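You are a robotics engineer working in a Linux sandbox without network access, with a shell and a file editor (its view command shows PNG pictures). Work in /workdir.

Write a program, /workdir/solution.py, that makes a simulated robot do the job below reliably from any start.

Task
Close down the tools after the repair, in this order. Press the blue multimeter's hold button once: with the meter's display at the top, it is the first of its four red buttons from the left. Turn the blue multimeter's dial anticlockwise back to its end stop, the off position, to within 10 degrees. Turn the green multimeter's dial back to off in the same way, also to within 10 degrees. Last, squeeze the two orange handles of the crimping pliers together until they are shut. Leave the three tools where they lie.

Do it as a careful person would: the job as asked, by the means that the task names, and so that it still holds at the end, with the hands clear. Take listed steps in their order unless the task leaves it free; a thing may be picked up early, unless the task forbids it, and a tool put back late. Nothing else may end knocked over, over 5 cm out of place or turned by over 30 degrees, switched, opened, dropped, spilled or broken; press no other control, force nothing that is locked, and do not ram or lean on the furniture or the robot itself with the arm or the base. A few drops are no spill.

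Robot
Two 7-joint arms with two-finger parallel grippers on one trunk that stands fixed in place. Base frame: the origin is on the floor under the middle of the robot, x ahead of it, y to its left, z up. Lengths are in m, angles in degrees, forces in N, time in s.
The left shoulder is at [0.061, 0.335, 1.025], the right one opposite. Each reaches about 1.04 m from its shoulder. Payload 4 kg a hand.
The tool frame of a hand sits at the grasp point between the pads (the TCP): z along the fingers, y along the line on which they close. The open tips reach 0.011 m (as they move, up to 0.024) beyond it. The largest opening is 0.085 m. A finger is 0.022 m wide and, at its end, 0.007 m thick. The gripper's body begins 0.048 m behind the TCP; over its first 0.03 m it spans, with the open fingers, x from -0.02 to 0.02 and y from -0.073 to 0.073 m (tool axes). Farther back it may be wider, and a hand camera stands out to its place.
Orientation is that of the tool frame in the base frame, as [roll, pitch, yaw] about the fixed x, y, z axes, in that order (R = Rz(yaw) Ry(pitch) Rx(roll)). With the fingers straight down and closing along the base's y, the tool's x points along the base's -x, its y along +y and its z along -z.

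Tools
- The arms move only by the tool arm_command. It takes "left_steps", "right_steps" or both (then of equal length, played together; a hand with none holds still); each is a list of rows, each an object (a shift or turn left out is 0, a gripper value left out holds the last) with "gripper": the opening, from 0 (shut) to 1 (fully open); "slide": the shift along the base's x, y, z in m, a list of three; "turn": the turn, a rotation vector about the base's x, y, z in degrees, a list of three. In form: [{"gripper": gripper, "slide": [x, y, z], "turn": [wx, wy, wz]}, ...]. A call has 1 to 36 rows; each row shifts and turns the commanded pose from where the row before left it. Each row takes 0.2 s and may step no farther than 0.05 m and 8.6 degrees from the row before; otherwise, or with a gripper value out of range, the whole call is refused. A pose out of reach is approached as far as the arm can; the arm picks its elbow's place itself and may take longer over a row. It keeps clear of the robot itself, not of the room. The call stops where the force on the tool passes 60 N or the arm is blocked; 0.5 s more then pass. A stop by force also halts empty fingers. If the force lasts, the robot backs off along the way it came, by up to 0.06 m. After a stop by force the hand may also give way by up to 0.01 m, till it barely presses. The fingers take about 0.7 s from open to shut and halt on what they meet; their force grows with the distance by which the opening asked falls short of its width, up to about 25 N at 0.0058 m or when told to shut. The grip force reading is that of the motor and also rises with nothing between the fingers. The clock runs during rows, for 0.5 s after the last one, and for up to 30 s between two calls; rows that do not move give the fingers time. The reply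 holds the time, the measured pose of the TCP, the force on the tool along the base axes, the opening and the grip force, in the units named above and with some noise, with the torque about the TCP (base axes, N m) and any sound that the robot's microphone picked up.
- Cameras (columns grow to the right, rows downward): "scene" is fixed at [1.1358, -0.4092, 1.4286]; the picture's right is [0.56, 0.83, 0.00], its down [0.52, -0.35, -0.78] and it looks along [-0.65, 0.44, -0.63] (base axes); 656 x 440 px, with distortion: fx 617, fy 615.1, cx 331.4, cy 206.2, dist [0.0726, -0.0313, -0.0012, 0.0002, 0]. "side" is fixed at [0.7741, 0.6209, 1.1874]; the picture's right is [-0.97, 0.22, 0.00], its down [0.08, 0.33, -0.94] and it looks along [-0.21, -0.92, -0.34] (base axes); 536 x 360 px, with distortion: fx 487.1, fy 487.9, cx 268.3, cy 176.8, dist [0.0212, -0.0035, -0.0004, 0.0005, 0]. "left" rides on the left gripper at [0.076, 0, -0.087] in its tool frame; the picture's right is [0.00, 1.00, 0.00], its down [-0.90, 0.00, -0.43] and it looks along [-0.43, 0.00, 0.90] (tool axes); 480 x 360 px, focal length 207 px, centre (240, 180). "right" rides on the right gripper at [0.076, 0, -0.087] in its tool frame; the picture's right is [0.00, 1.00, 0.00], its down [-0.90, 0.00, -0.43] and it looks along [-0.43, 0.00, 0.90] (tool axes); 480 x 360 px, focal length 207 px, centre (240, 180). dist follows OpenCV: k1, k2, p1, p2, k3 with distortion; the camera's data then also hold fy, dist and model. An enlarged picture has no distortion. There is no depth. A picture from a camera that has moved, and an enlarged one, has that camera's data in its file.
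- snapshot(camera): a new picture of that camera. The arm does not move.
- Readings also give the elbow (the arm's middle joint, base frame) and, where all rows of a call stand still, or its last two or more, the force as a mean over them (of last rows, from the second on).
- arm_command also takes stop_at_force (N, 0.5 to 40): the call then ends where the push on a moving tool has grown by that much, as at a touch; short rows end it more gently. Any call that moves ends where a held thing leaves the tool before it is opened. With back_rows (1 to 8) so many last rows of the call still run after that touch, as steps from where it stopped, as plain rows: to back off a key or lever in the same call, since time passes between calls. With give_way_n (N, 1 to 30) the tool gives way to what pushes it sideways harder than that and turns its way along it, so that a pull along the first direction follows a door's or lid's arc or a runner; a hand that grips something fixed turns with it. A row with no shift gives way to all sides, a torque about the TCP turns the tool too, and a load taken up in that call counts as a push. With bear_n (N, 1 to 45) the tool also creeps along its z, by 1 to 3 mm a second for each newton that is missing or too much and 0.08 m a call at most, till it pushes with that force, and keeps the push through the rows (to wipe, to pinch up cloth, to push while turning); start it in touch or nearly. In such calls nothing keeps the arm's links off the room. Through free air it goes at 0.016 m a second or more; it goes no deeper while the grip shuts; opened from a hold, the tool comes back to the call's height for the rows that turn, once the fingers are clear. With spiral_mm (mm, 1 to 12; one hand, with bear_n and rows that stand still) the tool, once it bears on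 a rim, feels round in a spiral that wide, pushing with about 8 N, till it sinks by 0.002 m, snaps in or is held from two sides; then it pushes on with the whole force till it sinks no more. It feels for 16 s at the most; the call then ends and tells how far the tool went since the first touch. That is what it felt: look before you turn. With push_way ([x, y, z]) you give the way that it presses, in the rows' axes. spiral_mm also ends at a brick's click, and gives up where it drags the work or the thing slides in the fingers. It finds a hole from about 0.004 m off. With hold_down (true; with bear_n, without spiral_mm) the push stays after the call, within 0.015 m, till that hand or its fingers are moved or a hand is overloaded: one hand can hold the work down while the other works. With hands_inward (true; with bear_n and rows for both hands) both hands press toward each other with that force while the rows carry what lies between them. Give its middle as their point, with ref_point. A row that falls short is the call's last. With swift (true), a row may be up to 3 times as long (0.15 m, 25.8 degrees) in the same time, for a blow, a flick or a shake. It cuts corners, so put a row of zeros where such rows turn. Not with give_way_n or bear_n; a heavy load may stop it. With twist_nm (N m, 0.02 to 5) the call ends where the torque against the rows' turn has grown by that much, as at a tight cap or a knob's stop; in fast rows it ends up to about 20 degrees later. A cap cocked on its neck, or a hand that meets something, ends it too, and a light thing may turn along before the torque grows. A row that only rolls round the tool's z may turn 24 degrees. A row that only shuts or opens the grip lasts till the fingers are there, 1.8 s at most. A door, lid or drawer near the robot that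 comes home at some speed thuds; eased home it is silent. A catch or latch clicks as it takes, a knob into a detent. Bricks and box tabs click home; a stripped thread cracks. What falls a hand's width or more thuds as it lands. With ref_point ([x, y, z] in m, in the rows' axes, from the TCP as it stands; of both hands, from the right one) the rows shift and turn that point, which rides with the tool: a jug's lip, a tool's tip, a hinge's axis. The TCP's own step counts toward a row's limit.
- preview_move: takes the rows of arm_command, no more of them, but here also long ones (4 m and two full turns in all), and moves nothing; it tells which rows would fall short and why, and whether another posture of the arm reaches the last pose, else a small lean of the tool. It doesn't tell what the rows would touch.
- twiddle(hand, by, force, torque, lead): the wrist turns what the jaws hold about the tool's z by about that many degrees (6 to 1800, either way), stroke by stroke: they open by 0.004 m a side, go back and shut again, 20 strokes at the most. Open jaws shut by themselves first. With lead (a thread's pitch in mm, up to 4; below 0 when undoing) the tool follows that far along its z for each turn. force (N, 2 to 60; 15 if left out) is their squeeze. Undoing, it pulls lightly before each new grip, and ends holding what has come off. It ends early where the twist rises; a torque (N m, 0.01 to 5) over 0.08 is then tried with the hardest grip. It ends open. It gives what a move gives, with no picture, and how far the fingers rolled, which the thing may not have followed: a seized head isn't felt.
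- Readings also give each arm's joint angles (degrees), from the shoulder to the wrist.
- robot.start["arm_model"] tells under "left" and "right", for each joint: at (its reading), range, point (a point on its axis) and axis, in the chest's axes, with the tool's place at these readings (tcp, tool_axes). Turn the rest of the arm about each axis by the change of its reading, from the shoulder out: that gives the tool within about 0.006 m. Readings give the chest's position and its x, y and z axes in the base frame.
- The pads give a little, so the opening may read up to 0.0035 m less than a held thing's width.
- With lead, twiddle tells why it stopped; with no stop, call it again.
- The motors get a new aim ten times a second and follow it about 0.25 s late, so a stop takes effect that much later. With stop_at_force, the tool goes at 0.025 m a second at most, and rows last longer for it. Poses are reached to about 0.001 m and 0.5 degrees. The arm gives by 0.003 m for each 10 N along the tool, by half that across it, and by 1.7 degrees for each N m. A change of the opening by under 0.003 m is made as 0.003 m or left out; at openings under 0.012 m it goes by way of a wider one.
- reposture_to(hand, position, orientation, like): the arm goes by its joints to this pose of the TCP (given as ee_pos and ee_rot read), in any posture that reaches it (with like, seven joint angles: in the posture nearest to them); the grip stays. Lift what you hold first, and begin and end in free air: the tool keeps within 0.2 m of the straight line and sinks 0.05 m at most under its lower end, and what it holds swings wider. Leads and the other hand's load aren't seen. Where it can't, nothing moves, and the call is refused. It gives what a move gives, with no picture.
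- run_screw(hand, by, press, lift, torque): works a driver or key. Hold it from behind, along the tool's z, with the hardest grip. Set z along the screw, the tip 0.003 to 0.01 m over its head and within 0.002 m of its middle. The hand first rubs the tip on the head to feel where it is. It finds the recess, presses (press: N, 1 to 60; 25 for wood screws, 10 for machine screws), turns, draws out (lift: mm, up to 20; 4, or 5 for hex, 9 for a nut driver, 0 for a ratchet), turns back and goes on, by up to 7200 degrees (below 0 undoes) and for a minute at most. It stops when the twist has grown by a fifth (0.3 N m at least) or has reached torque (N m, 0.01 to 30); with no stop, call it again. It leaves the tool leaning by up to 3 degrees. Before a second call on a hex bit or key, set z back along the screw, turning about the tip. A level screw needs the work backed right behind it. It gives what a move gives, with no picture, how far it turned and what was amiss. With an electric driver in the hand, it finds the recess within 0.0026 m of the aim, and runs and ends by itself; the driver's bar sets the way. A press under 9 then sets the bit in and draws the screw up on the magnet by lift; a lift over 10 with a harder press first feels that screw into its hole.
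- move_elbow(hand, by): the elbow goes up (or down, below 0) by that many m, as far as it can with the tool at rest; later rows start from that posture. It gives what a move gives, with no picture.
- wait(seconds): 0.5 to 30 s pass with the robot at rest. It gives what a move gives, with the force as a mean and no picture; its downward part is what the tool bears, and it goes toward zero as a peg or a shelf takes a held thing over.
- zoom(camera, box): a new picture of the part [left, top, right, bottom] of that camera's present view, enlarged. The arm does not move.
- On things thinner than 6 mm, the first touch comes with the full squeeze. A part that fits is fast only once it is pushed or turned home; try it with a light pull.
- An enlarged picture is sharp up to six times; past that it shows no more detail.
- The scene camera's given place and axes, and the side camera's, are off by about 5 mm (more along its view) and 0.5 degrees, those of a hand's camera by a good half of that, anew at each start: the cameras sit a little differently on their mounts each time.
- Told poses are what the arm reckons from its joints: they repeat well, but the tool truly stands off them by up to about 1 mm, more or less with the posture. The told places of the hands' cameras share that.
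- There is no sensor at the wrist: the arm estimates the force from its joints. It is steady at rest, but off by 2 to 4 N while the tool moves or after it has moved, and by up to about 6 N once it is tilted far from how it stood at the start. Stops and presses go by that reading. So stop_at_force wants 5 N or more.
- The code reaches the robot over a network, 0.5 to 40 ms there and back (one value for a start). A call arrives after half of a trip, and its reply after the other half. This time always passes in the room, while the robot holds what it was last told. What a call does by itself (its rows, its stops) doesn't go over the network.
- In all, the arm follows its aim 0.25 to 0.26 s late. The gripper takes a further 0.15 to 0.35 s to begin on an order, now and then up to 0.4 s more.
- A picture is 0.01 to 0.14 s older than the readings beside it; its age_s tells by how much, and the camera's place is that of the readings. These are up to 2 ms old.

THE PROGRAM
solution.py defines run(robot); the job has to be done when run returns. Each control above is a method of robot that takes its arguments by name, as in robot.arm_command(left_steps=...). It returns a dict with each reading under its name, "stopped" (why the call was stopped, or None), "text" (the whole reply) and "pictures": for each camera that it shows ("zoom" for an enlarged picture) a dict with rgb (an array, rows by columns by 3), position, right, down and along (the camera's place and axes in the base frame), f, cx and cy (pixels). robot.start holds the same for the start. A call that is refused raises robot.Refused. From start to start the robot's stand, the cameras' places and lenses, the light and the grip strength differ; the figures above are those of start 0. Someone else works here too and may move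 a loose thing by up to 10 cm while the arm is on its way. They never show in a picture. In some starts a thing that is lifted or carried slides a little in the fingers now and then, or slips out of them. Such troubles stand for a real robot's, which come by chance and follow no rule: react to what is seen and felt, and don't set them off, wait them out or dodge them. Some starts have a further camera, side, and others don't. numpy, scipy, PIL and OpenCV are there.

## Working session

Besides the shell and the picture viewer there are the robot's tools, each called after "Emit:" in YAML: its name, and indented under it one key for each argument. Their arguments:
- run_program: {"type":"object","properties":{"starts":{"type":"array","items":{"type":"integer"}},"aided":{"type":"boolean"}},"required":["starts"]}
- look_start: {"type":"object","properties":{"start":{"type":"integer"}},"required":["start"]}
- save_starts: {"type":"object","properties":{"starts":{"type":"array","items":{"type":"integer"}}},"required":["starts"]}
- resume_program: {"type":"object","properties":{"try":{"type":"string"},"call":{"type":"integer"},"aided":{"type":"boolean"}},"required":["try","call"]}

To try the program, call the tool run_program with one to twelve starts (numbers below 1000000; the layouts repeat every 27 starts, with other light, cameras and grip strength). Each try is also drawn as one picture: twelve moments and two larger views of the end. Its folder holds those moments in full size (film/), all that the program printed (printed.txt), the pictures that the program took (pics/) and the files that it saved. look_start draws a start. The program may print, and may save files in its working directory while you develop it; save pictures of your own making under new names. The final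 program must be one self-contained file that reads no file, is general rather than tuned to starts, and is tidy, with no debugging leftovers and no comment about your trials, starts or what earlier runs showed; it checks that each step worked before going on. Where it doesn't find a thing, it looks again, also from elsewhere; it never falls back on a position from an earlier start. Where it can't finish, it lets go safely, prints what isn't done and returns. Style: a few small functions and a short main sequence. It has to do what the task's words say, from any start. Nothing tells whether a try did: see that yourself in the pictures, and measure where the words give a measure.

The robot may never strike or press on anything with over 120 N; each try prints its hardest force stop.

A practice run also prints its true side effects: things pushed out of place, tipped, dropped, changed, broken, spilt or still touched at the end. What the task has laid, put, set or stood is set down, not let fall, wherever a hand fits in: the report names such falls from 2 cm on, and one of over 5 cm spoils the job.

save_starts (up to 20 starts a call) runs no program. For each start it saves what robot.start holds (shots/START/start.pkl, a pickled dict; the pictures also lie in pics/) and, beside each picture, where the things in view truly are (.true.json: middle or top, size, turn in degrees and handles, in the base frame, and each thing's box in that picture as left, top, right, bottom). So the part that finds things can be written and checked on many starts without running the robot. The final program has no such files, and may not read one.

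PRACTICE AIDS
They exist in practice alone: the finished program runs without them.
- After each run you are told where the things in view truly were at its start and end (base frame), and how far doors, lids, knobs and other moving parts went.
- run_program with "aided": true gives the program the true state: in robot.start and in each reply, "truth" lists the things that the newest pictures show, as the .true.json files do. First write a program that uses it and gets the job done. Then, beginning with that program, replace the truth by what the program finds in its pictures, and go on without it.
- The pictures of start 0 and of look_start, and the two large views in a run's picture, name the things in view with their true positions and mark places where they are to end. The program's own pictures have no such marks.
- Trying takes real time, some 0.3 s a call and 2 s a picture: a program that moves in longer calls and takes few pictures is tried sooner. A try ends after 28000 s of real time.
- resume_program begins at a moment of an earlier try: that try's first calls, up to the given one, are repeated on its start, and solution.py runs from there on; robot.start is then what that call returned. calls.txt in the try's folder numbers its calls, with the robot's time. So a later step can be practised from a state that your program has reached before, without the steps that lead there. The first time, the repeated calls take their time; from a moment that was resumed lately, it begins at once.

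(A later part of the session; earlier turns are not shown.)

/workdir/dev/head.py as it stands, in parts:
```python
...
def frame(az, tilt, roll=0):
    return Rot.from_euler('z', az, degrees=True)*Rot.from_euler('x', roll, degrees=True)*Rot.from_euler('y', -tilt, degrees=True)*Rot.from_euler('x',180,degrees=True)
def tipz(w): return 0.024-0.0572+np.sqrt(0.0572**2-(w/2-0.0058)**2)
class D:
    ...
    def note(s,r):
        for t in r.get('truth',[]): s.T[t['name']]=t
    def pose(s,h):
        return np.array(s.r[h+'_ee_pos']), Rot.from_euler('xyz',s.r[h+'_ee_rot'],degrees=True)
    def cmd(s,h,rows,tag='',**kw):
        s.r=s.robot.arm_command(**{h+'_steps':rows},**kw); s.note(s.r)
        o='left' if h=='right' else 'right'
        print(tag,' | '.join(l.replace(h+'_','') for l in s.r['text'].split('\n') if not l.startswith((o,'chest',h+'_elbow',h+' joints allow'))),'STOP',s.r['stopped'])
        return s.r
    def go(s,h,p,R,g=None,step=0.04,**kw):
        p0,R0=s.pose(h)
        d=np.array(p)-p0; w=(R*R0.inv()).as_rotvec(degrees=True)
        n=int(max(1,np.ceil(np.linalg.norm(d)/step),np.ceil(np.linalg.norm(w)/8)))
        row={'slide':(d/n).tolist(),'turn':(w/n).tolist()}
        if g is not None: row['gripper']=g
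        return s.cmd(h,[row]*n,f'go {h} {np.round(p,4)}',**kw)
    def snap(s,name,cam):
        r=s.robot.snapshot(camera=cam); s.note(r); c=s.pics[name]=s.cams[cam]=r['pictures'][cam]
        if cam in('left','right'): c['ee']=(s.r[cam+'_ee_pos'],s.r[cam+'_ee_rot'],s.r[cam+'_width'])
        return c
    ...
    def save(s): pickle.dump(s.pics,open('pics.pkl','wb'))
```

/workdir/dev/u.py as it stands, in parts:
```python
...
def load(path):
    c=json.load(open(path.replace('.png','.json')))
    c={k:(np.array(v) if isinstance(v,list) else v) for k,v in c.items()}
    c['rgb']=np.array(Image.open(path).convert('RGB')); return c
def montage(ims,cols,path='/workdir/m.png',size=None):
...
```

```bash
cd /workdir && sed -e 's/joint angles/q/; s/contact_force/F/; s/finger_force/ff/; s/ STOP None//; s/moment: [^|]*| //; s/mean force[^|]*| //' runs/005_start0/printed.txt | grep -v "'name'" | sed -n '7,11p;15,19p;24,34p' | cut -c1-900; python3 -c "
from dev.u import *
P=pickle.load(open('runs/005_start0/pics.pkl','rb'))
ks=[k for k in P if k not in('side','scene','pl0','pl5','before')]; print(ks)
montage([P[k]['rgb'] for k in ks],3,size=(540,360))"
```

```text
go left [0.8129 0.1171 0.8677] time_s: 19.8 | ee_pos: [0.8128, 0.1166, 0.8701] | ee_rot: [179.8, -38.2, -44.9] | F: [0.1, 0.0, 1.9] | width: 0.0199 | ff: 0.0 | q: [-3.1, 57.9, -23.4, 62.4, -8.0, 31.8, 46.3]
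grip time_s: 21.9 | ee_pos: [0.8135, 0.1169, 0.8703] | ee_rot: [180.0, -38.2, -44.9] | F: [1.1, 0.3, 2.3] | width: 0.0086 | ff: 19.1 | q: [-2.9, 57.9, -23.1, 62.3, -8.0, 31.7, 46.0]
turn time_s: 27.0 | ee_pos: [0.8123, 0.1034, 0.8703] | ee_rot: [-179.9, -38.2, 44.6] | F: [-0.7, -2.9, 1.8] | width: 0.0086 | ff: 19.1 | q: [39.5, 75.6, 54.4, 25.3, -16.5, 73.3, -69.4] | heard: click, click
{'stopped': None, 'time_s': 27.0, 'left_ee_pos': [0.8123, 0.1034, 0.8703], 'left_ee_rot': [-179.9, -38.2, 44.6], 'left_F': [-0.7, -2.9, 1.8], 'left_moment': [0.35, 0.01, -0.03], 'left_width': 0.0086, 'left_ff': 19.1, 'left_q': [39.5, 75.6, 54.4, 25.3, -16.5, 73.3, -69.4], 'left_elbow': [0.3808, 0.0758, 1.124], 'right_ee_pos': [0.5497, -0.2999, 1.0501], 'right_ee_rot': [-179.9, -10.0, 0.1], 'right_contact_force': [-1.2, 0.2, -0.7], 'right_moment': [-0.27, -0.18, -0.2], 'right_width': 0.085, 'right_finger_force': 0.2, 'right_joint angles': [-16.9, 20.8, -29.8, 84.0, 12.8, 68.2, -14.1], 'right_elbow': [0.198, -0.3789, 1.4188], "left joints allow a turn about the tool's z of": [250.0, -110.0], 'chest position': [-0.0004, 0.0001, 1.0248], 'chest axes': [[1.0, 0.0, 0.0001], [0.0, 1.0, 0.0], [-0.0001, 0.0, 1.0]], 'heard': 'click, click', 'pictures': {}}
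    45.5 [0.819, 0.11, 0.84]
go left [0.8179 0.1111 0.907 ] time_s: 33.5 | ee_pos: [0.817, 0.1101, 0.9081] | ee_rot: [179.9, -25.2, -45.0] | F: [0.9, -0.4, -0.9] | width: 0.0499 | ff: 0.0 | q: [12.4, 60.1, 5.9, 38.3, -21.8, 62.0, 41.6]
go left [0.8179 0.1111 0.867 ] time_s: 37.0 | ee_pos: [0.8182, 0.1115, 0.8677] | ee_rot: [179.7, -24.9, -45.1] | F: [-0.1, 0.0, -2.3] | width: 0.0499 | ff: 0.0 | q: [12.1, 62.3, 5.1, 41.0, -22.0, 57.8, 43.4]
grip time_s: 39.3 | ee_pos: [0.8185, 0.112, 0.8678] | ee_rot: [179.7, -24.9, -45.1] | F: [-1.3, -1.3, -2.2] | width: 0.041 | ff: 24.3 | q: [12.0, 62.3, 5.1, 40.8, -22.1, 58.0, 43.4]
turn time_s: 42.2 | ee_pos: [0.8173, 0.1106, 0.868] | ee_rot: [179.8, -24.8, -0.3] | F: [-1.0, 0.3, -1.4] | width: 0.041 | ff: 24.7 | q: [28.2, 60.7, 26.7, 47.5, -19.8, 51.4, -9.7] | heard: click
{'stopped': None, 'time_s': 42.2, 'left_ee_pos': [0.8173, 0.1106, 0.868], 'left_ee_rot': [179.8, -24.8, -0.3], 'left_F': [-1.0, 0.3, -1.4], 'left_moment': [-0.19, 0.09, -0.08], 'left_width': 0.041, 'left_ff': 24.7, 'left_q': [28.2, 60.7, 26.7, 47.5, -19.8, 51.4, -9.7], 'left_elbow': [0.388, 0.1618, 1.2279], 'right_ee_pos': [0.5498, -0.2998, 1.05], 'right_ee_rot': [-179.9, -10.0, 0.1], 'right_contact_force': [-1.2, 0.1, 1.4], 'right_moment': [-0.28, -0.12, -0.25], 'right_width': 0.085, 'right_finger_force': 0.2, 'right_joint angles': [-16.9, 20.8, -29.8, 84.0, 12.8, 68.2, -14.1], 'right_elbow': [0.1989, -0.3791, 1.4188], "left joints allow a turn about the tool's z of": [210.0, -180.0], 'chest position': [-0.0003, 0.0001, 1.0248], 'chest axes': [[1.0, 0.0, 0.0], [0.0, 1.0, 0.0], [0.0, 0.0, 1.0]], 'heard': 'click', 'pictures': {}}
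go left [0.78 0.11 0.95] time_s: 46.2 | ee_pos: [0.7801, 0.1106, 0.9486] | ee_rot: [-179.9, -30.2, 0.0] | F: [0.6, -1.5, -3.6] | width: 0.0499 | ff: 0.1 | q: [35.1, 48.7, 31.1, 62.0, -18.6, 45.2, -9.6]
go left [0.55 0.3  1.05] time_s: 49.2 | ee_pos: [0.5498, 0.2991, 1.0503] | ee_rot: [-179.8, -9.7, 0.0] | F: [-0.6, -2.2, -2.8] | width: 0.0499 | ff: 0.1 | q: [25.6, 19.3, 30.7, 85.2, -10.8, 68.5, 5.9]
go right [ 0.74 -0.24  0.95] time_s: 51.7 | ee_pos: [0.7403, -0.2407, 0.9495] | ee_rot: [-179.9, -25.5, -0.2] | F: [-2.2, -0.1, 0.8] | width: 0.085 | ff: 0.1 | q: [-1.7, 40.9, -20.4, 73.5, 26.0, 44.5, -26.2]
go right [ 0.7621 -0.2528  0.8647] time_s: 55.2 | ee_pos: [0.762, -0.2518, 0.8644] | ee_rot: [179.9, -0.2, -77.8] | F: [-2.2, -1.4, -0.6] | width: 0.085 | ff: 0.1 | q: [5.3, 69.0, -6.5, 21.7, 6.3, 89.5, -85.5]
go right [ 0.7621 -0.2528  0.8147] time_s: 58.4 | ee_pos: [0.7619, -0.2534, 0.815] | ee_rot: [179.9, 0.3, -78.1] | F: [-1.5, 0.3, -0.1] | width: 0.085 | ff: 0.0 | q: [4.7, 70.3, -6.4, 27.8, 5.9, 82.2, -85.8]
sq 0.08 time_s: 59.6 | ee_pos: [0.7621, -0.2535, 0.8176] | ee_rot: [179.9, 0.2, -78.1] | F: [-0.7, 0.4, 0.4] | width: 0.0803 | ff: 0.2 | q: [4.7, 70.2, -6.4, 27.6, 5.9, 82.4, -85.8]
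sq 0.075 time_s: 61.3 | ee_pos: [0.7623, -0.2535, 0.8193] | ee_rot: [180.0, 0.2, -78.1] | F: [-1.2, -1.0, -0.7] | width: 0.0757 | ff: 0.0 | q: [4.7, 70.1, -6.4, 27.5, 5.8, 82.6, -85.8]
sq 0.06999999999999999 time_s: 62.4 | ee_pos: [0.7626, -0.2533, 0.8208] | ee_rot: [180.0, 0.2, -78.1] | F: [-0.8, 0.7, 0.4] | width: 0.071 | ff: 0.2 | q: [4.7, 70.0, -6.4, 27.3, 5.8, 82.8, -85.7]
sq 0.06499999999999999 time_s: 64.1 | ee_pos: [0.7623, -0.2536, 0.822] | ee_rot: [180.0, 0.2, -78.1] | F: [-1.3, 0.0, 0.9] | width: 0.0655 | ff: 0.1 | q: [4.7, 70.0, -6.4, 27.1, 5.8, 83.0, -85.7]
sq 0.059999999999999984 time_s: 65.2 | ee_pos: [0.7623, -0.2535, 0.8234] | ee_rot: [180.0, 0.2, -78.1] | F: [-1.1, 0.4, -0.1] | width: 0.0605 | ff: 0.8 | q: [4.7, 69.9, -6.4, 27.1, 5.8, 83.1, -85.7]
sq 0.05499999999999998 time_s: 66.9 | ee_pos: [0.7622, -0.2539, 0.8247] | ee_rot: [180.0, 0.2, -78.1] | F: [-2.0, -0.6, 0.4] | width: 0.0585 | ff: 11.6 | q: [4.7, 69.8, -6.4, 27.1, 5.8, 83.3, -85.7]
['green multimeter dial-4590a', 'green multimeter dial-4590b', 'green multimeter dial-4590c', 'green multimeter dial-4545a', 'green multimeter dial-4545b', 'green multimeter dial-4545c', 'after2', 'pl1', 'pl2', 'pl3', 'pl4', 'pl6']
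```

View /workdir/m.png

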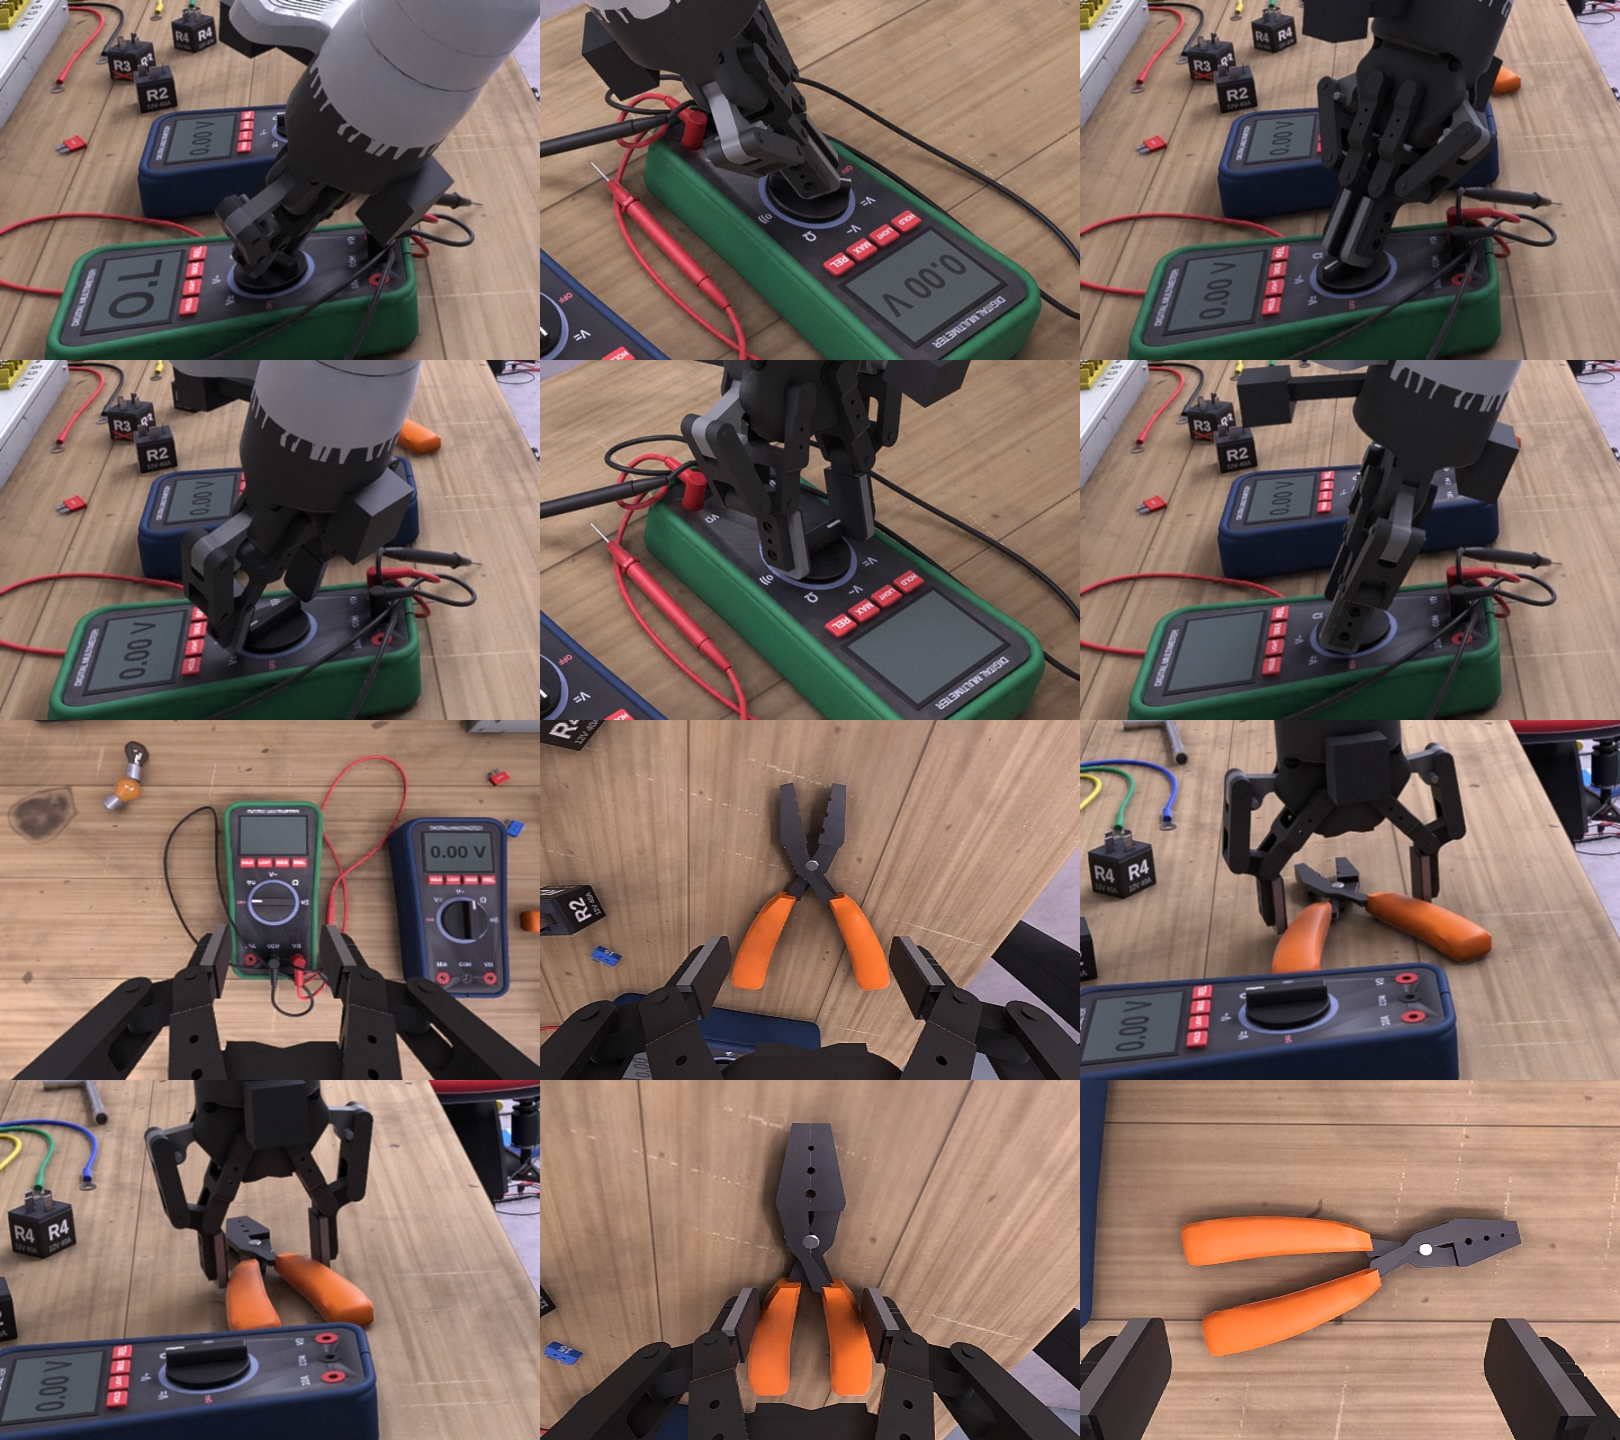

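```bash
cd /workdir && sed -e 's/joint angles/q/; s/contact_force/F/; s/finger_force/ff/; s/ STOP None//; s/moment: [^|]*| //; s/mean force[^|]*| //' runs/005_start0/printed.txt | grep -v "'name'" | sed -n '1,7p;12,13p' | cut -c1-250; cat dev/head.py > solution.py; cat >> solution.py <<'E'
def run(robot):
    d=D(robot)
    for cam in('right','scene','side'):
        r=robot.snapshot(camera=cam)
        print(cam,[(t['name'],t.get('now'),t['centre'],t.get('yaw')) for t in r['truth'] if 'plier' in t['name']])
E
```

```text
go left [0.4975 0.1039 1.0715] time_s: 3.0 | ee_pos: [0.4982, 0.1036, 1.0706] | ee_rot: [179.9, -0.2, -89.8] | F: [-0.5, -1.7, -1.9] | width: 0.085 | ff: 0.0 | q: [23.3, 25.5, -6.2, 69.1, 2.4, 85.4, 60.7]
go left [0.55 0.3  1.05] time_s: 5.9 | ee_pos: [0.5495, 0.3016, 1.0513] | ee_rot: [-179.7, -9.8, -0.3] | F: [0.2, -1.1, -2.1] | width: 0.085 | ff: 0.1 | q: [13.9, 18.1, 14.3, 84.9, -4.4, 67.8, 0.9]
go right [ 0.5014 -0.3026  1.0278] time_s: 8.9 | ee_pos: [0.502, -0.3024, 1.0281] | ee_rot: [-180.0, 0.0, 90.0] | F: [-1.3, 0.3, 0.0] | width: 0.085 | ff: 0.0 | q: [-29.2, 27.3, -50.9, 84.9, 21.4, 77.9, 67.0]
go right [ 0.55 -0.3   1.05] time_s: 11.8 | ee_pos: [0.5502, -0.3, 1.0504] | ee_rot: [-179.9, -10.1, -0.1] | F: [-1.6, 0.2, 0.1] | width: 0.085 | ff: 0.0 | q: [-16.9, 20.8, -29.8, 84.0, 12.8, 68.2, -14.2]
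go left [0.78 0.11 0.95] time_s: 14.7 | ee_pos: [0.7807, 0.1101, 0.9507] | ee_rot: [180.0, -30.0, 0.2] | F: [0.4, -1.0, 0.2] | width: 0.085 | ff: 0.1 | q: [29.1, 47.3, 17.7, 60.8, -4.1, 44.7, -18.3]
go left [0.8129 0.1171 0.9077] time_s: 17.3 | ee_pos: [0.8127, 0.1167, 0.9066] | ee_rot: [-179.8, -37.9, -45.2] | F: [1.8, 0.8, -2.1] | width: 0.0199 | ff: 0.0 | q: [-2.3, 55.1, -22.3, 60.5, -7.9, 36.1, 44.4]
go left [0.8129 0.1171 0.8677] time_s: 19.8 | ee_pos: [0.8128, 0.1166, 0.8701] | ee_rot: [179.8, -38.2, -44.9] | F: [0.1, 0.0, 1.9] | width: 0.0199 | ff: 0.0 | q: [-3.1, 57.9, -23.4, 62.4, -8.0, 31.8, 46.3]
open time_s: 28.9 | ee_pos: [0.8123, 0.1034, 0.8702] | ee_rot: [-179.9, -38.2, 44.5] | F: [-0.6, -2.7, -2.4] | width: 0.0199 | ff: 0.0 | q: [39.6, 75.6, 54.3, 25.6, -16.5, 73.2, -69.3]
go left [0.8123 0.1034 0.9102] time_s: 30.5 | ee_pos: [0.8127, 0.1036, 0.9072] | ee_rot: [-179.9, -38.2, 45.0] | F: [-0.9, -3.1, -3.2] | width: 0.0199 | ff: 0.0 | q: [37.3, 74.4, 54.1, 18.9, -16.0, 79.4, -69.1]
```

Emit:
resume_program:
  try: "005_start0"
  call: 51
  aided: true

```text
start 0: the program ran to its end; ended at 97 s after 3 calls; force stops 0; side effects: none; picture: runs/006_start0/film.png
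truly, at the start (base frame, m): blue multimeter hold button middle [0.843, -0.045, 0.84], slid to -0.0 (shut 0.0, open 0.002); blue multimeter dial middle [0.8, -0.07, 0.843], turned to 90.0 degrees (shut 0.0, open 180.0); green multimeter dial middle [0.82, 0.11, 0.843], turned to 135.0 degrees (shut 0.0, open 180.0); crimping pliers handle middle [0.726, -0.238, 0.808], turned to 24.0 degrees (shut 0.0, open 28.0); black bench probe middle [0.715, 0.039, 0.83], turned -138.0 degrees; black lead plug middle [0.751, 0.11, 0.842], turned -90.0 degrees; red lead plug middle [0.751, 0.088, 0.842], turned -90.0 degrees; crimping pliers middle [0.783, -0.252, 0.808], turned -90.0 degrees; red bench probe middle [0.775, 0.051, 0.806], turned 175.0 degrees; black bench lead middle [0.806, 0.155, 0.831]
truly, at the end (base frame, m): 
truly, parts that move: blue multimeter hold button slides from 0 (shut) to 2 (open) mm: -0 at the start, -0 to -0 on the way, -0 at the end; blue multimeter dial turns from 0 (shut) to 180 (open) degrees: 90 at the start, 90 to 90 on the way, 90 at the end; green multimeter dial turns from 0 (shut) to 180 (open) degrees: 135 at the start, 0.7 to 135.1 on the way, 0.7 at the end; crimping pliers handle turns from 0 (shut) to 28 (open) degrees: 24 at the start, 24 to 24 on the way, 24 at the end; green multimeter max button slides from 0 (shut) to 2 (open) mm: -0 at the start, -0 to -0 on the way, -0 at the end; green multimeter light button slides from 0 (shut) to 2 (open) mm: -0 at the start, -0 to -0 on the way, -0 at the end; green multimeter rel button slides from 0 (shut) to 2 (open) mm: -0 at the start, -0 to -0 on the way, -0 at the end; green multimeter hold button slides from 0 (shut) to 2 (open) mm: -0 at the start, -0 to -0 on the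 way, -0 at the end
right []
scene []
side []
```

```bash
cd /workdir && cat dev/head.py > solution.py; cat >> solution.py <<'E'
def run(robot):
    d=D(robot)
    def show():
        for cam in('right','scene','side'):
            r=robot.snapshot(camera=cam)
            print(cam,[(t['name'],t.get('now')) for t in r['truth']])
    show()
    d.go('right',[0.5,-0.3,1.05],frame(0,10))
    show()
E
```

```text
(no output)
```

Emit:
resume_program:
  try: "005_start0"
  call: 51
  aided: true

```text
start 0: the program ran to its end; ended at 99 s after 7 calls; force stops 0; side effects: none; picture: runs/007_start0/film.png
truly, at the start (base frame, m): blue multimeter hold button middle [0.843, -0.045, 0.84], slid to -0.0 (shut 0.0, open 0.002); blue multimeter dial middle [0.8, -0.07, 0.843], turned to 90.0 degrees (shut 0.0, open 180.0); green multimeter dial middle [0.82, 0.11, 0.843], turned to 135.0 degrees (shut 0.0, open 180.0); crimping pliers handle middle [0.726, -0.238, 0.808], turned to 24.0 degrees (shut 0.0, open 28.0); black bench probe middle [0.715, 0.039, 0.83], turned -138.0 degrees; black lead plug middle [0.751, 0.11, 0.842], turned -90.0 degrees; red lead plug middle [0.751, 0.088, 0.842], turned -90.0 degrees; crimping pliers middle [0.783, -0.252, 0.808], turned -90.0 degrees; red bench probe middle [0.775, 0.051, 0.806], turned 175.0 degrees; black bench lead middle [0.806, 0.155, 0.831]
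truly, at the end (base frame, m): blue multimeter hold button middle [0.843, -0.045, 0.84], slid to -0.0 (shut 0.0, open 0.002); blue multimeter dial middle [0.8, -0.07, 0.843], turned to 90.0 degrees (shut 0.0, open 180.0); green multimeter dial middle [0.818, 0.111, 0.843], turned to 0.7 degrees (shut 0.0, open 180.0); crimping pliers handle middle [0.739, -0.234, 0.808], turned to -0.0 degrees (shut 0.0, open 28.0); black lead plug middle [0.749, 0.11, 0.842], turned -90.0 degrees; red lead plug middle [0.749, 0.088, 0.842], turned -90.0 degrees; black bench lead middle [0.806, 0.155, 0.831]; black bench probe middle [0.715, 0.038, 0.83], turned -137.0 degrees; crimping pliers middle [0.776, -0.255, 0.808], turned -78.0 degrees; green multimeter hold button middle [0.862, 0.136, 0.84], slid to -0.0 (shut 0.0, open 0.002); green multimeter middle [0.835, 0.111, 0.819], turned -90.0 degrees; green multimeter light button middle [0.862, 0.119, 0.84], slid to -0.0 (shut 0.0, open 0.002); red bench probe middle [0.775, 0.051, 0.806], turned 175.0 degrees; green multimeter max button middle [0.862, 0.102, 0.84], slid to -0.0 (shut 0.0, open 0.002); green multimeter rel button middle [0.862, 0.086, 0.84], slid to -0.0 (shut 0.0, open 0.002)
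truly, parts that move: blue multimeter hold button slides from 0 (shut) to 2 (open) mm: -0 at the start, -0 to -0 on the way, -0 at the end; blue multimeter dial turns from 0 (shut) to 180 (open) degrees: 90 at the start, 90 to 90 on the way, 90 at the end; green multimeter dial turns from 0 (shut) to 180 (open) degrees: 135 at the start, 0.7 to 135 on the way, 0.7 at the end; crimping pliers handle turns from 0 (shut) to 28 (open) degrees: 24 at the start, -0 to 24 on the way, -0 at the end; green multimeter hold button slides from 0 (shut) to 2 (open) mm: -0 at the start, -0 to -0 on the way, -0 at the end; green multimeter light button slides from 0 (shut) to 2 (open) mm: -0 at the start, -0 to -0 on the way, -0 at the end; green multimeter max button slides from 0 (shut) to 2 (open) mm: -0 at the start, -0 to -0 on the way, -0 at the end; green multimeter rel button slides from 0 (shut) to 2 (open) mm: -0 at the start, -0 to -0 on the way, -0 at the end
right []
scene []
side []
go right [ 0.5  -0.3   1.05] time_s: 99.2 | ee_pos: [0.499, -0.3002, 1.0498] | ee_rot: [-179.8, -10.4, 0.0] | contact_force: [-0.7, -1.0, -0.5] | moment: [0.08, -0.13, -0.34] | width: 0.0846 | finger_force: 0.1 | joint angles: [-18.9, 13.2, -28.8, 93.5, 8.5, 64.8, -11.7] STOP None
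right [('blue multimeter hold button', -0.0), ('blue multimeter dial', 90.0), ('green multimeter dial', 0.7), ('crimping pliers handle', -0.0), ('black lead plug', None), ('red lead plug', None), ('black bench lead', None), ('black bench probe', None), ('crimping pliers', None), ('green multimeter hold button', -0.0), ('green multimeter', None), ('green multimeter light button', -0.0), ('red bench probe', None), ('green multimeter max button', -0.0), ('green multimeter rel button', -0.0)]
scene [('blue multimeter hold button', -0.0), ('blue multimeter dial', 90.0), ('green multimeter dial', 0.7), ('crimping pliers handle', -0.0), ('black lead plug', None), ('red lead plug', None), ('black bench lead', None), ('black bench probe', None), ('crimping pliers', None), ('green multimeter hold button', -0.0), ('green multimeter', None), ('green multimeter light button', -0.0), ('red bench probe', None), ('green multimeter max button', -0.0), ('green multimeter rel button', -0.0)]
side [('blue multimeter hold button', -0.0), ('blue multimeter dial', 90.0), ('green multimeter dial', 0.7), ('crimping pliers handle', -0.0), ('black lead plug', None), ('red lead plug', None), ('black bench lead', None), ('black bench probe', None), ('crimping pliers', None), ('green multimeter hold button', -0.0), ('green multimeter', None), ('green multimeter light button', -0.0), ('red bench probe', None), ('green multimeter max button', -0.0), ('green multimeter rel button', -0.0)]
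```

View /workdir/runs/006_start0/film.png

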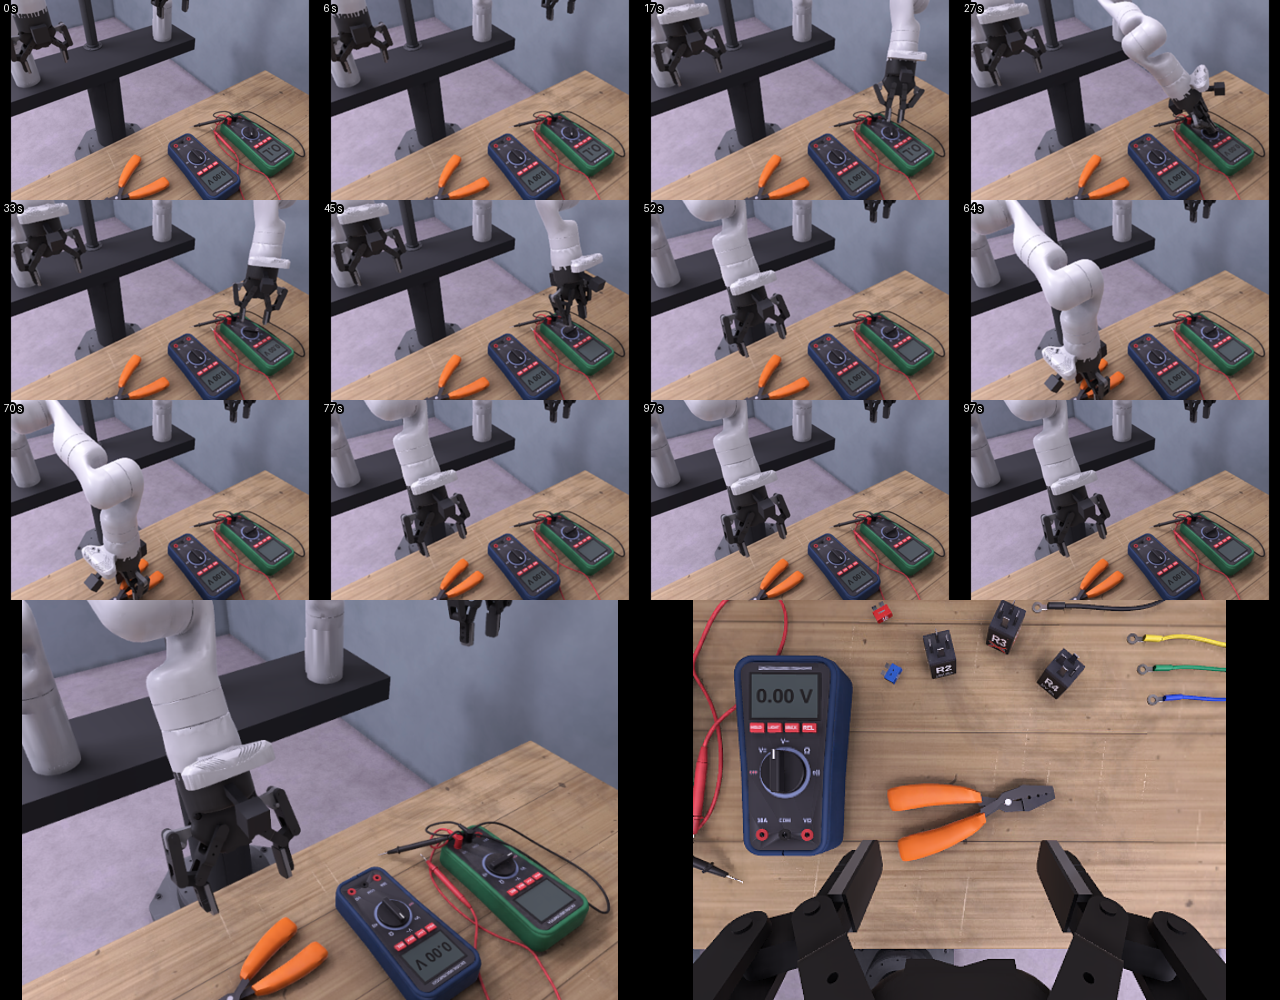

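```bash
cd /workdir && cat dev/head.py > solution.py; cat >> solution.py <<'E'
def run(robot):
    d=D(robot)
    try: main(d)
    finally: d.save()
def main(d):
    h='right'
    aim=list(d.pose(h))
    def go(p,R,g=None,step=0.04,**kw):
        dd=np.array(p)-aim[0]; w=(R*aim[1].inv()).as_rotvec(degrees=True)
        n=int(max(1,np.ceil(np.linalg.norm(dd)/step),np.ceil(np.linalg.norm(w)/8)))
        row={'slide':(dd/n).tolist(),'turn':(w/n).tolist()}
        if g is not None: row['gripper']=g
        d.r=d.robot.arm_command(right_steps=[row]*n+[{}]*2,**kw); d.note(d.r)
        aim[:]=[np.array(p,float),R]
        pp,RR=d.pose(h)
        return np.round((pp-aim[0])*1000,1),np.round((RR*R.inv()).as_rotvec(degrees=True),1),d.r['right_contact_force'],d.r['right_width']
    d.snap('f0',h)
    print(go(aim[0]+[0.05,0,0],frame(90,0)))
    print(go([0.5,-0.3,1.05],frame(0,25.5)))
    d.snap('f1',h)
    def zoom(n,box):
        d.pics[n]=d.robot.zoom(camera=h,box=box)['pictures']['zoom']; d.pics[n]['ee']=(d.r[h+'_ee_pos'],d.r[h+'_ee_rot'],d.r[h+'_width'])
    zoom('f2',[120,150,360,330]); zoom('f3',[120,200,200,260]); zoom('f4',[280,200,360,260])
    def touch(name,P,az,tilt,w,side=-0.011):
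        R=frame(az,tilt); p=np.array(P)-R.apply([side,0,tipz(w)])
        print(name,tilt,w,go(p+[0,0,0.04],R,w/0.085))
        out=[]
        for dz in (0.006,0.003,0.001,-0.001,-0.003,-0.005):
            e=go(p+[0,0,dz],R,step=0.005)
            out.append((dz*1000,round(float(dz*1000+e[0][2]),1),e[2][2]))
        print('    ',out,e[3])
        go(p+[0,0,0.04],R,step=0.01)
    T=[0.70,-0.40,0.8]
    go([0.7,-0.4,0.95],frame(0,0))
    for tilt,w in ((0,0),(0,0.02),(0,0.04),(0,0.06),(0,0.085),(20,0.02),(32,0),(32,0.02),(45,0.02)):
        touch('table',T,0,tilt,w)
    go([0.75,-0.2,0.95],frame(0,25))
    touch('disc',[0.8,-0.07,0.844],0,25,0.02)
    touch('bar',[0.795,-0.07,0.852],0,25,0)
    touch('face',[0.8,-0.07,0.838],0,25,0.05)
E
```

```text
(no output)
```

Emit:
run_program:
  starts: [3]
  aided: true

```text
start 3: the program ran to its end; ended at 148 s after 105 calls; force stops 0; side effects: none; picture: runs/008_start3/film.png
truly, at the start (base frame, m): blue multimeter hold button middle [0.843, -0.045, 0.84], slid to -0.0 (shut 0.0, open 0.002); blue multimeter dial middle [0.8, -0.07, 0.843], turned to 90.0 degrees (shut 0.0, open 180.0); green multimeter dial middle [0.82, 0.11, 0.843], turned to 135.0 degrees (shut 0.0, open 180.0); crimping pliers handle middle [0.726, -0.238, 0.808], turned to 24.0 degrees (shut 0.0, open 28.0); black bench probe middle [0.715, 0.039, 0.83], turned -138.0 degrees; black lead plug middle [0.751, 0.11, 0.842], turned -90.0 degrees; red lead plug middle [0.751, 0.088, 0.842], turned -90.0 degrees; black bench lead middle [0.806, 0.155, 0.831]; red bench probe middle [0.775, 0.051, 0.806], turned 175.0 degrees
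truly, at the end (base frame, m): blue multimeter hold button middle [0.843, -0.045, 0.84], slid to -0.0 (shut 0.0, open 0.002); blue multimeter dial middle [0.8, -0.07, 0.843], turned to 90.0 degrees (shut 0.0, open 180.0); green multimeter dial middle [0.82, 0.11, 0.843], turned to 135.0 degrees (shut 0.0, open 180.0); crimping pliers handle middle [0.726, -0.238, 0.808], turned to 24.0 degrees (shut 0.0, open 28.0); blue multimeter max button middle [0.843, -0.078, 0.84], slid to -0.0 (shut 0.0, open 0.002); blue multimeter light button middle [0.843, -0.062, 0.84], slid to -0.0 (shut 0.0, open 0.002); blue multimeter rel button middle [0.843, -0.095, 0.84], slid to -0.0 (shut 0.0, open 0.002); blue multimeter middle [0.817, -0.07, 0.819], turned -90.0 degrees; red bench lead middle [0.862, 0.03, 0.81]; red bench probe middle [0.775, 0.051, 0.806], turned 175.0 degrees; black bench probe middle [0.715, 0.039, 0.83], turned -138.0 degrees; red lead plug middle [0.751, 0.088, 0.842], turned -90.0 degrees; blown fuse middle [0.918, -0.163, 0.802], turned -30.0 degrees; green multimeter rel button middle [0.863, 0.085, 0.84], slid to -0.0 (shut 0.0, open 0.002); crimping pliers middle [0.783, -0.252, 0.808], turned -90.0 degrees; green multimeter max button middle [0.863, 0.101, 0.84], slid to -0.0 (shut 0.0, open 0.002)
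truly, parts that move: blue multimeter hold button slides from 0 (shut) to 2 (open) mm: -0 at the start, -0 to -0 on the way, -0 at the end; blue multimeter dial turns from 0 (shut) to 180 (open) degrees: 90 at the start, 90 to 90 on the way, 90 at the end; green multimeter dial turns from 0 (shut) to 180 (open) degrees: 135 at the start, 135 to 135 on the way, 135 at the end; crimping pliers handle turns from 0 (shut) to 28 (open) degrees: 24 at the start, 24 to 24 on the way, 24 at the end; blue multimeter max button slides from 0 (shut) to 2 (open) mm: -0 at the start, -0 to -0 on the way, -0 at the end; blue multimeter light button slides from 0 (shut) to 2 (open) mm: -0 at the start, -0 to -0 on the way, -0 at the end; blue multimeter rel button slides from 0 (shut) to 2 (open) mm: -0 at the start, -0 to -0 on the way, -0 at the end; green multimeter rel button slides from 0 (shut) to 2 (open) mm: -0 at the start, -0 to -0 on the way, -0 at the end
, array([-0.2,  0. , -0.2]), [-1.0, -1.0, 0.7], 0.0)
     [(6.0, 5.1, 1.4), (3.0, 2.2, 1.3), (1.0, 0.4, 1.9), (-1.0, 0.4, 4.4), (-3.0, 0.3, 7.5), (-5.0, 0.3, 10.0)] 0.0
table 0 0.02 (array([ 0.5, -0.3, -0.6]), array([-0.2,  0. , -0.2]), [1.0, -2.6, 1.5], 0.02)
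     [(6.0, 4.7, 1.1), (3.0, 1.6, 1.2), (1.0, 0.4, 3.0), (-1.0, 0.4, 4.9), (-3.0, 0.4, 7.8), (-5.0, 0.3, 10.3)] 0.02
table 0 0.04 (array([ 0.4, -0.2, -1.5]), array([-0.2,  0. , -0.2]), [-0.3, -0.8, -0.1], 0.04)
     [(6.0, 4.3, 0.7), (3.0, 1.6, 1.9), (1.0, 0.5, 4.0), (-1.0, 0.4, 7.2), (-3.0, 0.4, 10.1), (-5.0, 0.3, 12.5)] 0.0405
table 0 0.06 (array([ 0.1, -0.9, -1.6]), array([-0.2,  0. , -0.2]), [-1.2, -1.4, 0.5], 0.0601)
     [(6.0, 4.3, 0.3), (3.0, 1.6, 1.6), (1.0, 0.4, 4.3), (-1.0, 0.3, 7.2), (-3.0, 0.2, 9.9), (-5.0, 0.1, 12.7)] 0.0607
table 0 0.085 (array([ 0.7, -0.4, -1.5]), array([-0.2,  0. , -0.2]), [-1.0, -3.8, 1.2], 0.0847)
     [(6.0, 4.5, 1.1), (3.0, 1.5, 1.9), (1.0, 0.4, 2.5), (-1.0, 0.2, 5.5), (-3.0, 0.2, 8.3), (-5.0, 0.2, 10.6)] 0.0856
table 20 0.02 (array([ 0.4, -0.4, -1.8]), array([ 0.1, -0.1,  0.2]), [-2.3, -0.8, 1.2], 0.0205)
     [(6.0, 3.6, 0.2), (3.0, 0.6, 1.0), (1.0, 0.3, 3.6), (-1.0, 0.2, 5.9), (-3.0, 0.2, 8.8), (-5.0, 0.2, 11.3)] 0.0205
table 32 0 (array([ 0.2, -0.7, -1.7]), array([ 0.1, -0.3,  0.1]), [-1.0, -2.7, 1.4], 0.0)
     [(6.0, 3.6, 1.0), (3.0, 0.5, 2.4), (1.0, 0.3, 5.5), (-1.0, 0.3, 8.6), (-3.0, 0.3, 11.4), (-5.0, 0.3, 14.4)] 0.0
table 32 0.02 (array([ 0.4, -0.9, -2.9]), array([ 0.1, -0.3,  0.1]), [-1.5, -2.2, 0.7], 0.02)
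     [(6.0, 3.0, 2.1), (3.0, 0.2, 1.8), (1.0, 0.2, 3.8), (-1.0, 0.2, 6.7), (-3.0, 0.2, 9.4), (-5.0, 0.1, 12.4)] 0.02
table 45 0.02 (array([ 0.7, -0.5, -2.6]), array([-0.1,  0.1,  0.2]), [-0.9, -1.3, 0.7], 0.02)
     [(6.0, 2.5, -0.4), (3.0, 0.3, 1.0), (1.0, 0.2, 3.9), (-1.0, 0.1, 7.5), (-3.0, 0.1, 10.0), (-5.0, 0.1, 12.8)] 0.02
disc 25 0.02 (array([ 0. , -0.4, -2.5]), array([-0.2, -0.3,  0. ]), [-2.0, -1.4, 1.3], 0.02)
     [(6.0, 2.1, 1.8), (3.0, -0.5, 2.1), (1.0, -0.6, 4.7), (-1.0, -0.6, 6.9), (-3.0, -0.7, 9.1), (-5.0, -0.7, 11.0)] 0.02
bar 25 0 (array([ 0. , -1.2, -3.2]), array([-0.2, -0.3,  0. ]), [0.4, -0.1, 2.0], 0.0)
     [(6.0, 2.4, 1.5), (3.0, 0.3, 4.5), (1.0, 0.3, 6.6), (-1.0, 0.3, 8.7), (-3.0, 0.2, 10.8), (-5.0, 0.2, 12.9)] 0.0
face 25 0.05 (array([-0. , -1.1, -4.4]), array([-0.2, -0.2,  0. ]), [-2.1, -2.5, 1.3], 0.0504)
     [(6.0, 1.8, 1.5), (3.0, 0.1, 3.7), (1.0, 0.1, 5.7), (-1.0, 0.0, 7.4), (-3.0, 0.0, 9.5), (-5.0, 0.0, 11.3)] 0.0513
```

```bash
cd /workdir && python3 -c "
from dev.u import *
P=pickle.load(open('runs/008_start3/pics.pkl','rb'))
montage([P[k]['rgb'] for k in ('f1','f2','f3','f4')],2,size=(720,540))"; cat dev/head.py > solution.py; cat >> solution.py <<'E'
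def run(robot):
    d=D(robot)
    try: main(d)
    finally: d.save()
def main(d):
    h='right'
    def go(p,R,g=None,step=0.04,**kw):
        aim=d.pose(h)
        dd=np.array(p)-aim[0]; w=(R*aim[1].inv()).as_rotvec(degrees=True)
        n=int(max(1,np.ceil(np.linalg.norm(dd)/step),np.ceil(np.linalg.norm(w)/8)))
        row={'slide':(dd/n).tolist(),'turn':(w/n).tolist()}
        if g is not None: row['gripper']=g
        d.r=d.robot.arm_command(right_steps=[row]*n+[{}]*2,**kw); d.note(d.r)
        pp,RR=d.pose(h)
        return np.round((pp-p)*1000,1).tolist(),d.r['right_contact_force'],d.r['right_width'],d.r.get('heard'),d.r['stopped']
    go(d.pose(h)[0]+[0.05,0,0],frame(90,0))
    go([0.5,-0.3,1.05],frame(0,25.5))
    B='blue multimeter hold button'
    for az,tilt,dx,dy,f in((0,32,0,0,None),(0,32,-3,0,None),(0,32,3,0,None),(0,32,0,4,None),(20,26,0,2,None),(0,32,0,2,8),(0,32,0,2,6)):
        R=frame(az,tilt); p=np.array([0.8428+dx/1000,-0.045+dy/1000,0.838])-R.apply([-0.011,0,tipz(0)])
        go(p+[0,0,0.03],R,0); go(p+[0,0,0.01],R,0,step=0.01); go(p+[0,0,0.01],R,0)
        e=go(p+[0,0,-0.012 if f else -0.006],R,step=0.001,**({'stop_at_force':f} if f else {}))
        print(az,tilt,dx,dy,f,e,d.T[B]['now'],d.T.get('blue multimeter light button',{}).get('now'))
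        if f: print(d.r['text'].split('right_elbow')[1][:400])
        print('   up',go(p+[0,0,0.03],R,0,step=0.01))
    N='blue multimeter dial'
    c=np.array([0.8,-0.07,0.839]); az0=-10; R=frame(az0,25); fw=np.array([np.cos(np.radians(az0)),np.sin(np.radians(az0)),0])
    p=c-R.apply([-0.011,0,tipz(0.04)])-fw*0.002
    go(p+[0,0,0.04],R,0.05/0.085); go(p+[0,0,0.04],R); print(go(p,R,step=0.004))
    d.cmd(h,[{'gripper':0.035/0.085},{},{}])
    d.cmd(h,[{'turn':[0,0,4]}]*15,ref_point=(c-d.pose(h)[0]).tolist()); print(d.T[N]['now'],d.T[N]['pivot'])
    d.cmd(h,[{'gripper':0.05/0.085},{},{}]); print(d.T[N]['now'],d.T[N]['pivot'])
    p,R=d.pose(h); go(p+[0,0,0.04],R)
    d.note(d.robot.wait(seconds=5)); print(d.T[N]['now'],d.T[N]['pivot'])
E
```

```text
(no output)
```

Emit:
run_program:
  starts: [3]
  aided: true

```text
start 3: the program ran to its end; ended at 92 s after 45 calls; force stops 0; side effects: none; picture: runs/009_start3/film.png
truly, at the start (base frame, m): blue multimeter hold button middle [0.843, -0.045, 0.84], slid to -0.0 (shut 0.0, open 0.002); blue multimeter dial middle [0.8, -0.07, 0.843], turned to 90.0 degrees (shut 0.0, open 180.0); green multimeter dial middle [0.82, 0.11, 0.843], turned to 135.0 degrees (shut 0.0, open 180.0); crimping pliers handle middle [0.726, -0.238, 0.808], turned to 24.0 degrees (shut 0.0, open 28.0); black bench probe middle [0.715, 0.039, 0.83], turned -138.0 degrees; black lead plug middle [0.751, 0.11, 0.842], turned -90.0 degrees; red lead plug middle [0.751, 0.088, 0.842], turned -90.0 degrees; black bench lead middle [0.806, 0.155, 0.831]; red bench probe middle [0.775, 0.051, 0.806], turned 175.0 degrees
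truly, at the end (base frame, m): blue multimeter hold button middle [0.846, -0.045, 0.84], slid to -0.0 (shut 0.0, open 0.002); blue multimeter dial middle [0.803, -0.069, 0.843], turned to 56.8 degrees (shut 0.0, open 180.0); green multimeter dial middle [0.82, 0.11, 0.843], turned to 135.0 degrees (shut 0.0, open 180.0); crimping pliers handle middle [0.726, -0.238, 0.808], turned to 24.0 degrees (shut 0.0, open 28.0); blue multimeter max button middle [0.846, -0.078, 0.84], slid to -0.0 (shut 0.0, open 0.002); blue multimeter light button middle [0.846, -0.061, 0.84], slid to -0.0 (shut 0.0, open 0.002); blue multimeter rel button middle [0.845, -0.095, 0.84], slid to -0.0 (shut 0.0, open 0.002); blue multimeter middle [0.82, -0.069, 0.819], turned -91.0 degrees; red bench lead middle [0.862, 0.03, 0.81]; black bench probe middle [0.715, 0.039, 0.83], turned -138.0 degrees; red bench probe middle [0.775, 0.051, 0.806], turned 175.0 degrees; red lead plug middle [0.751, 0.088, 0.842], turned -90.0 degrees; green multimeter rel button middle [0.863, 0.085, 0.84], slid to -0.0 (shut 0.0, open 0.002); blown fuse middle [0.918, -0.163, 0.802], turned -30.0 degrees; crimping pliers middle [0.783, -0.252, 0.808], turned -90.0 degrees; black lead plug middle [0.751, 0.11, 0.842], turned -90.0 degrees
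truly, parts that move: blue multimeter hold button slides from 0 (shut) to 2 (open) mm: -0 at the start, -0 to 1.5 on the way, -0 at the end; blue multimeter dial turns from 0 (shut) to 180 (open) degrees: 90 at the start, 56.8 to 90 on the way, 56.8 at the end; green multimeter dial turns from 0 (shut) to 180 (open) degrees: 135 at the start, 135 to 135 on the way, 135 at the end; crimping pliers handle turns from 0 (shut) to 28 (open) degrees: 24 at the start, 24 to 24 on the way, 24 at the end; blue multimeter light button slides from 0 (shut) to 2 (open) mm: -0 at the start, -0 to -0 on the way, -0 at the end; blue multimeter max button slides from 0 (shut) to 2 (open) mm: -0 at the start, -0 to -0 on the way, -0 at the end; blue multimeter rel button slides from 0 (shut) to 2 (open) mm: -0 at the start, -0 to -0 on the way, -0 at the end; green multimeter rel button slides from 0 (shut) to 2 (open) mm: -0 at the start, -0 to -0 on the way, -0 at the end
], [-1.6, 0.0, 3.1], 0.0, 'click', "stopped in row 14 (right hand): the force on the tool changed by as much as was asked; the commanded pose now lies on the row's line, as far along as the tool got") 0.0011 -0.0
: [0.4219, -0.214, 1.2049]
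right joints allow a turn about the tool's z of: [150.0, -220.0]
chest position: [-0.0001, -0.0, 1.0247]
chest axes: [[1.0, 0.0, 0.0001], [0.0, 1.0, 0.0], [-0.0001, 0.0, 1.0]]
heard: click
stopped in row 14 (right hand): the force on the tool changed by as much as was asked; the commanded pose now lies on the row's line, as far along as the tool got
   up ([-0.6, 0.4, -1.2], [-1.6, -3.0, 0.5], 0.0, None, None)
0 32 0 2 6 ([0.3, 1.0, 13.7], [-1.4, -0.2, 4.0], 0.0, 'click', "stopped in row 15 (right hand): the force on the tool changed by as much as was asked; the commanded pose now lies on the row's line, as far along as the tool got") 0.0013 -0.0
: [0.4221, -0.2119, 1.2049]
right joints allow a turn about the tool's z of: [150.0, -220.0]
chest position: [0.0, -0.0, 1.0247]
chest axes: [[1.0, 0.0, 0.0], [0.0, 1.0, 0.0], [0.0, 0.0, 1.0]]
heard: click
stopped in row 15 (right hand): the force on the tool changed by as much as was asked; the commanded pose now lies on the row's line, as far along as the tool got
   up ([-0.3, -1.0, -0.3], [-0.6, -1.0, 0.4], 0.0, None, None)
([0.4, -0.0, 2.7], [-0.5, -1.4, 4.2], 0.0499, None, None)
 time_s: 80.6 | ee_pos: [0.8003, -0.0713, 0.8683] | ee_rot: [-179.8, -25.5, -10.7] | contact_force: [-2.8, -2.0, 5.4] | mean force: [-2.29, -2.15, 5.39] | moment: [-0.15, -0.22, 0.15] | width: 0.0356 | finger_force: 3.1 | joint angles: [19.1, 62.3, -18.1, 43.5, 36.3, 58.1, -50.4] STOP None
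 time_s: 83.2 | ee_pos: [0.8007, -0.0702, 0.8688] | ee_rot: [179.9, -25.3, 23.9] | contact_force: [-2.2, 0.2, 1.5] | moment: [-0.23, -0.01, -0.34] | width: 0.0348 | finger_force: 0.1 | joint angles: [6.3, 62.0, -35.0, 50.2, 37.0, 50.4, -12.1] | stopped in row 9 (right hand): the held thing left the tool; the commanded pose is now the measured one STOP stopped in row 9 (right hand): the held thing left the tool; the commanded pose is now the measured one
56.8 [0.803, -0.069, 0.84]
 time_s: 84.9 | ee_pos: [0.8007, -0.0701, 0.8689] | ee_rot: [179.9, -25.3, 23.9] | contact_force: [-2.0, 0.4, 0.9] | mean force: [-2.19, 0.36, 0.92] | moment: [-0.22, 0.0, -0.33] | width: 0.0499 | finger_force: 0.0 | joint angles: [6.3, 62.0, -35.0, 50.2, 37.0, 50.3, -12.1] STOP None
56.8 [0.803, -0.069, 0.84]
56.8 [0.803, -0.069, 0.84]
```

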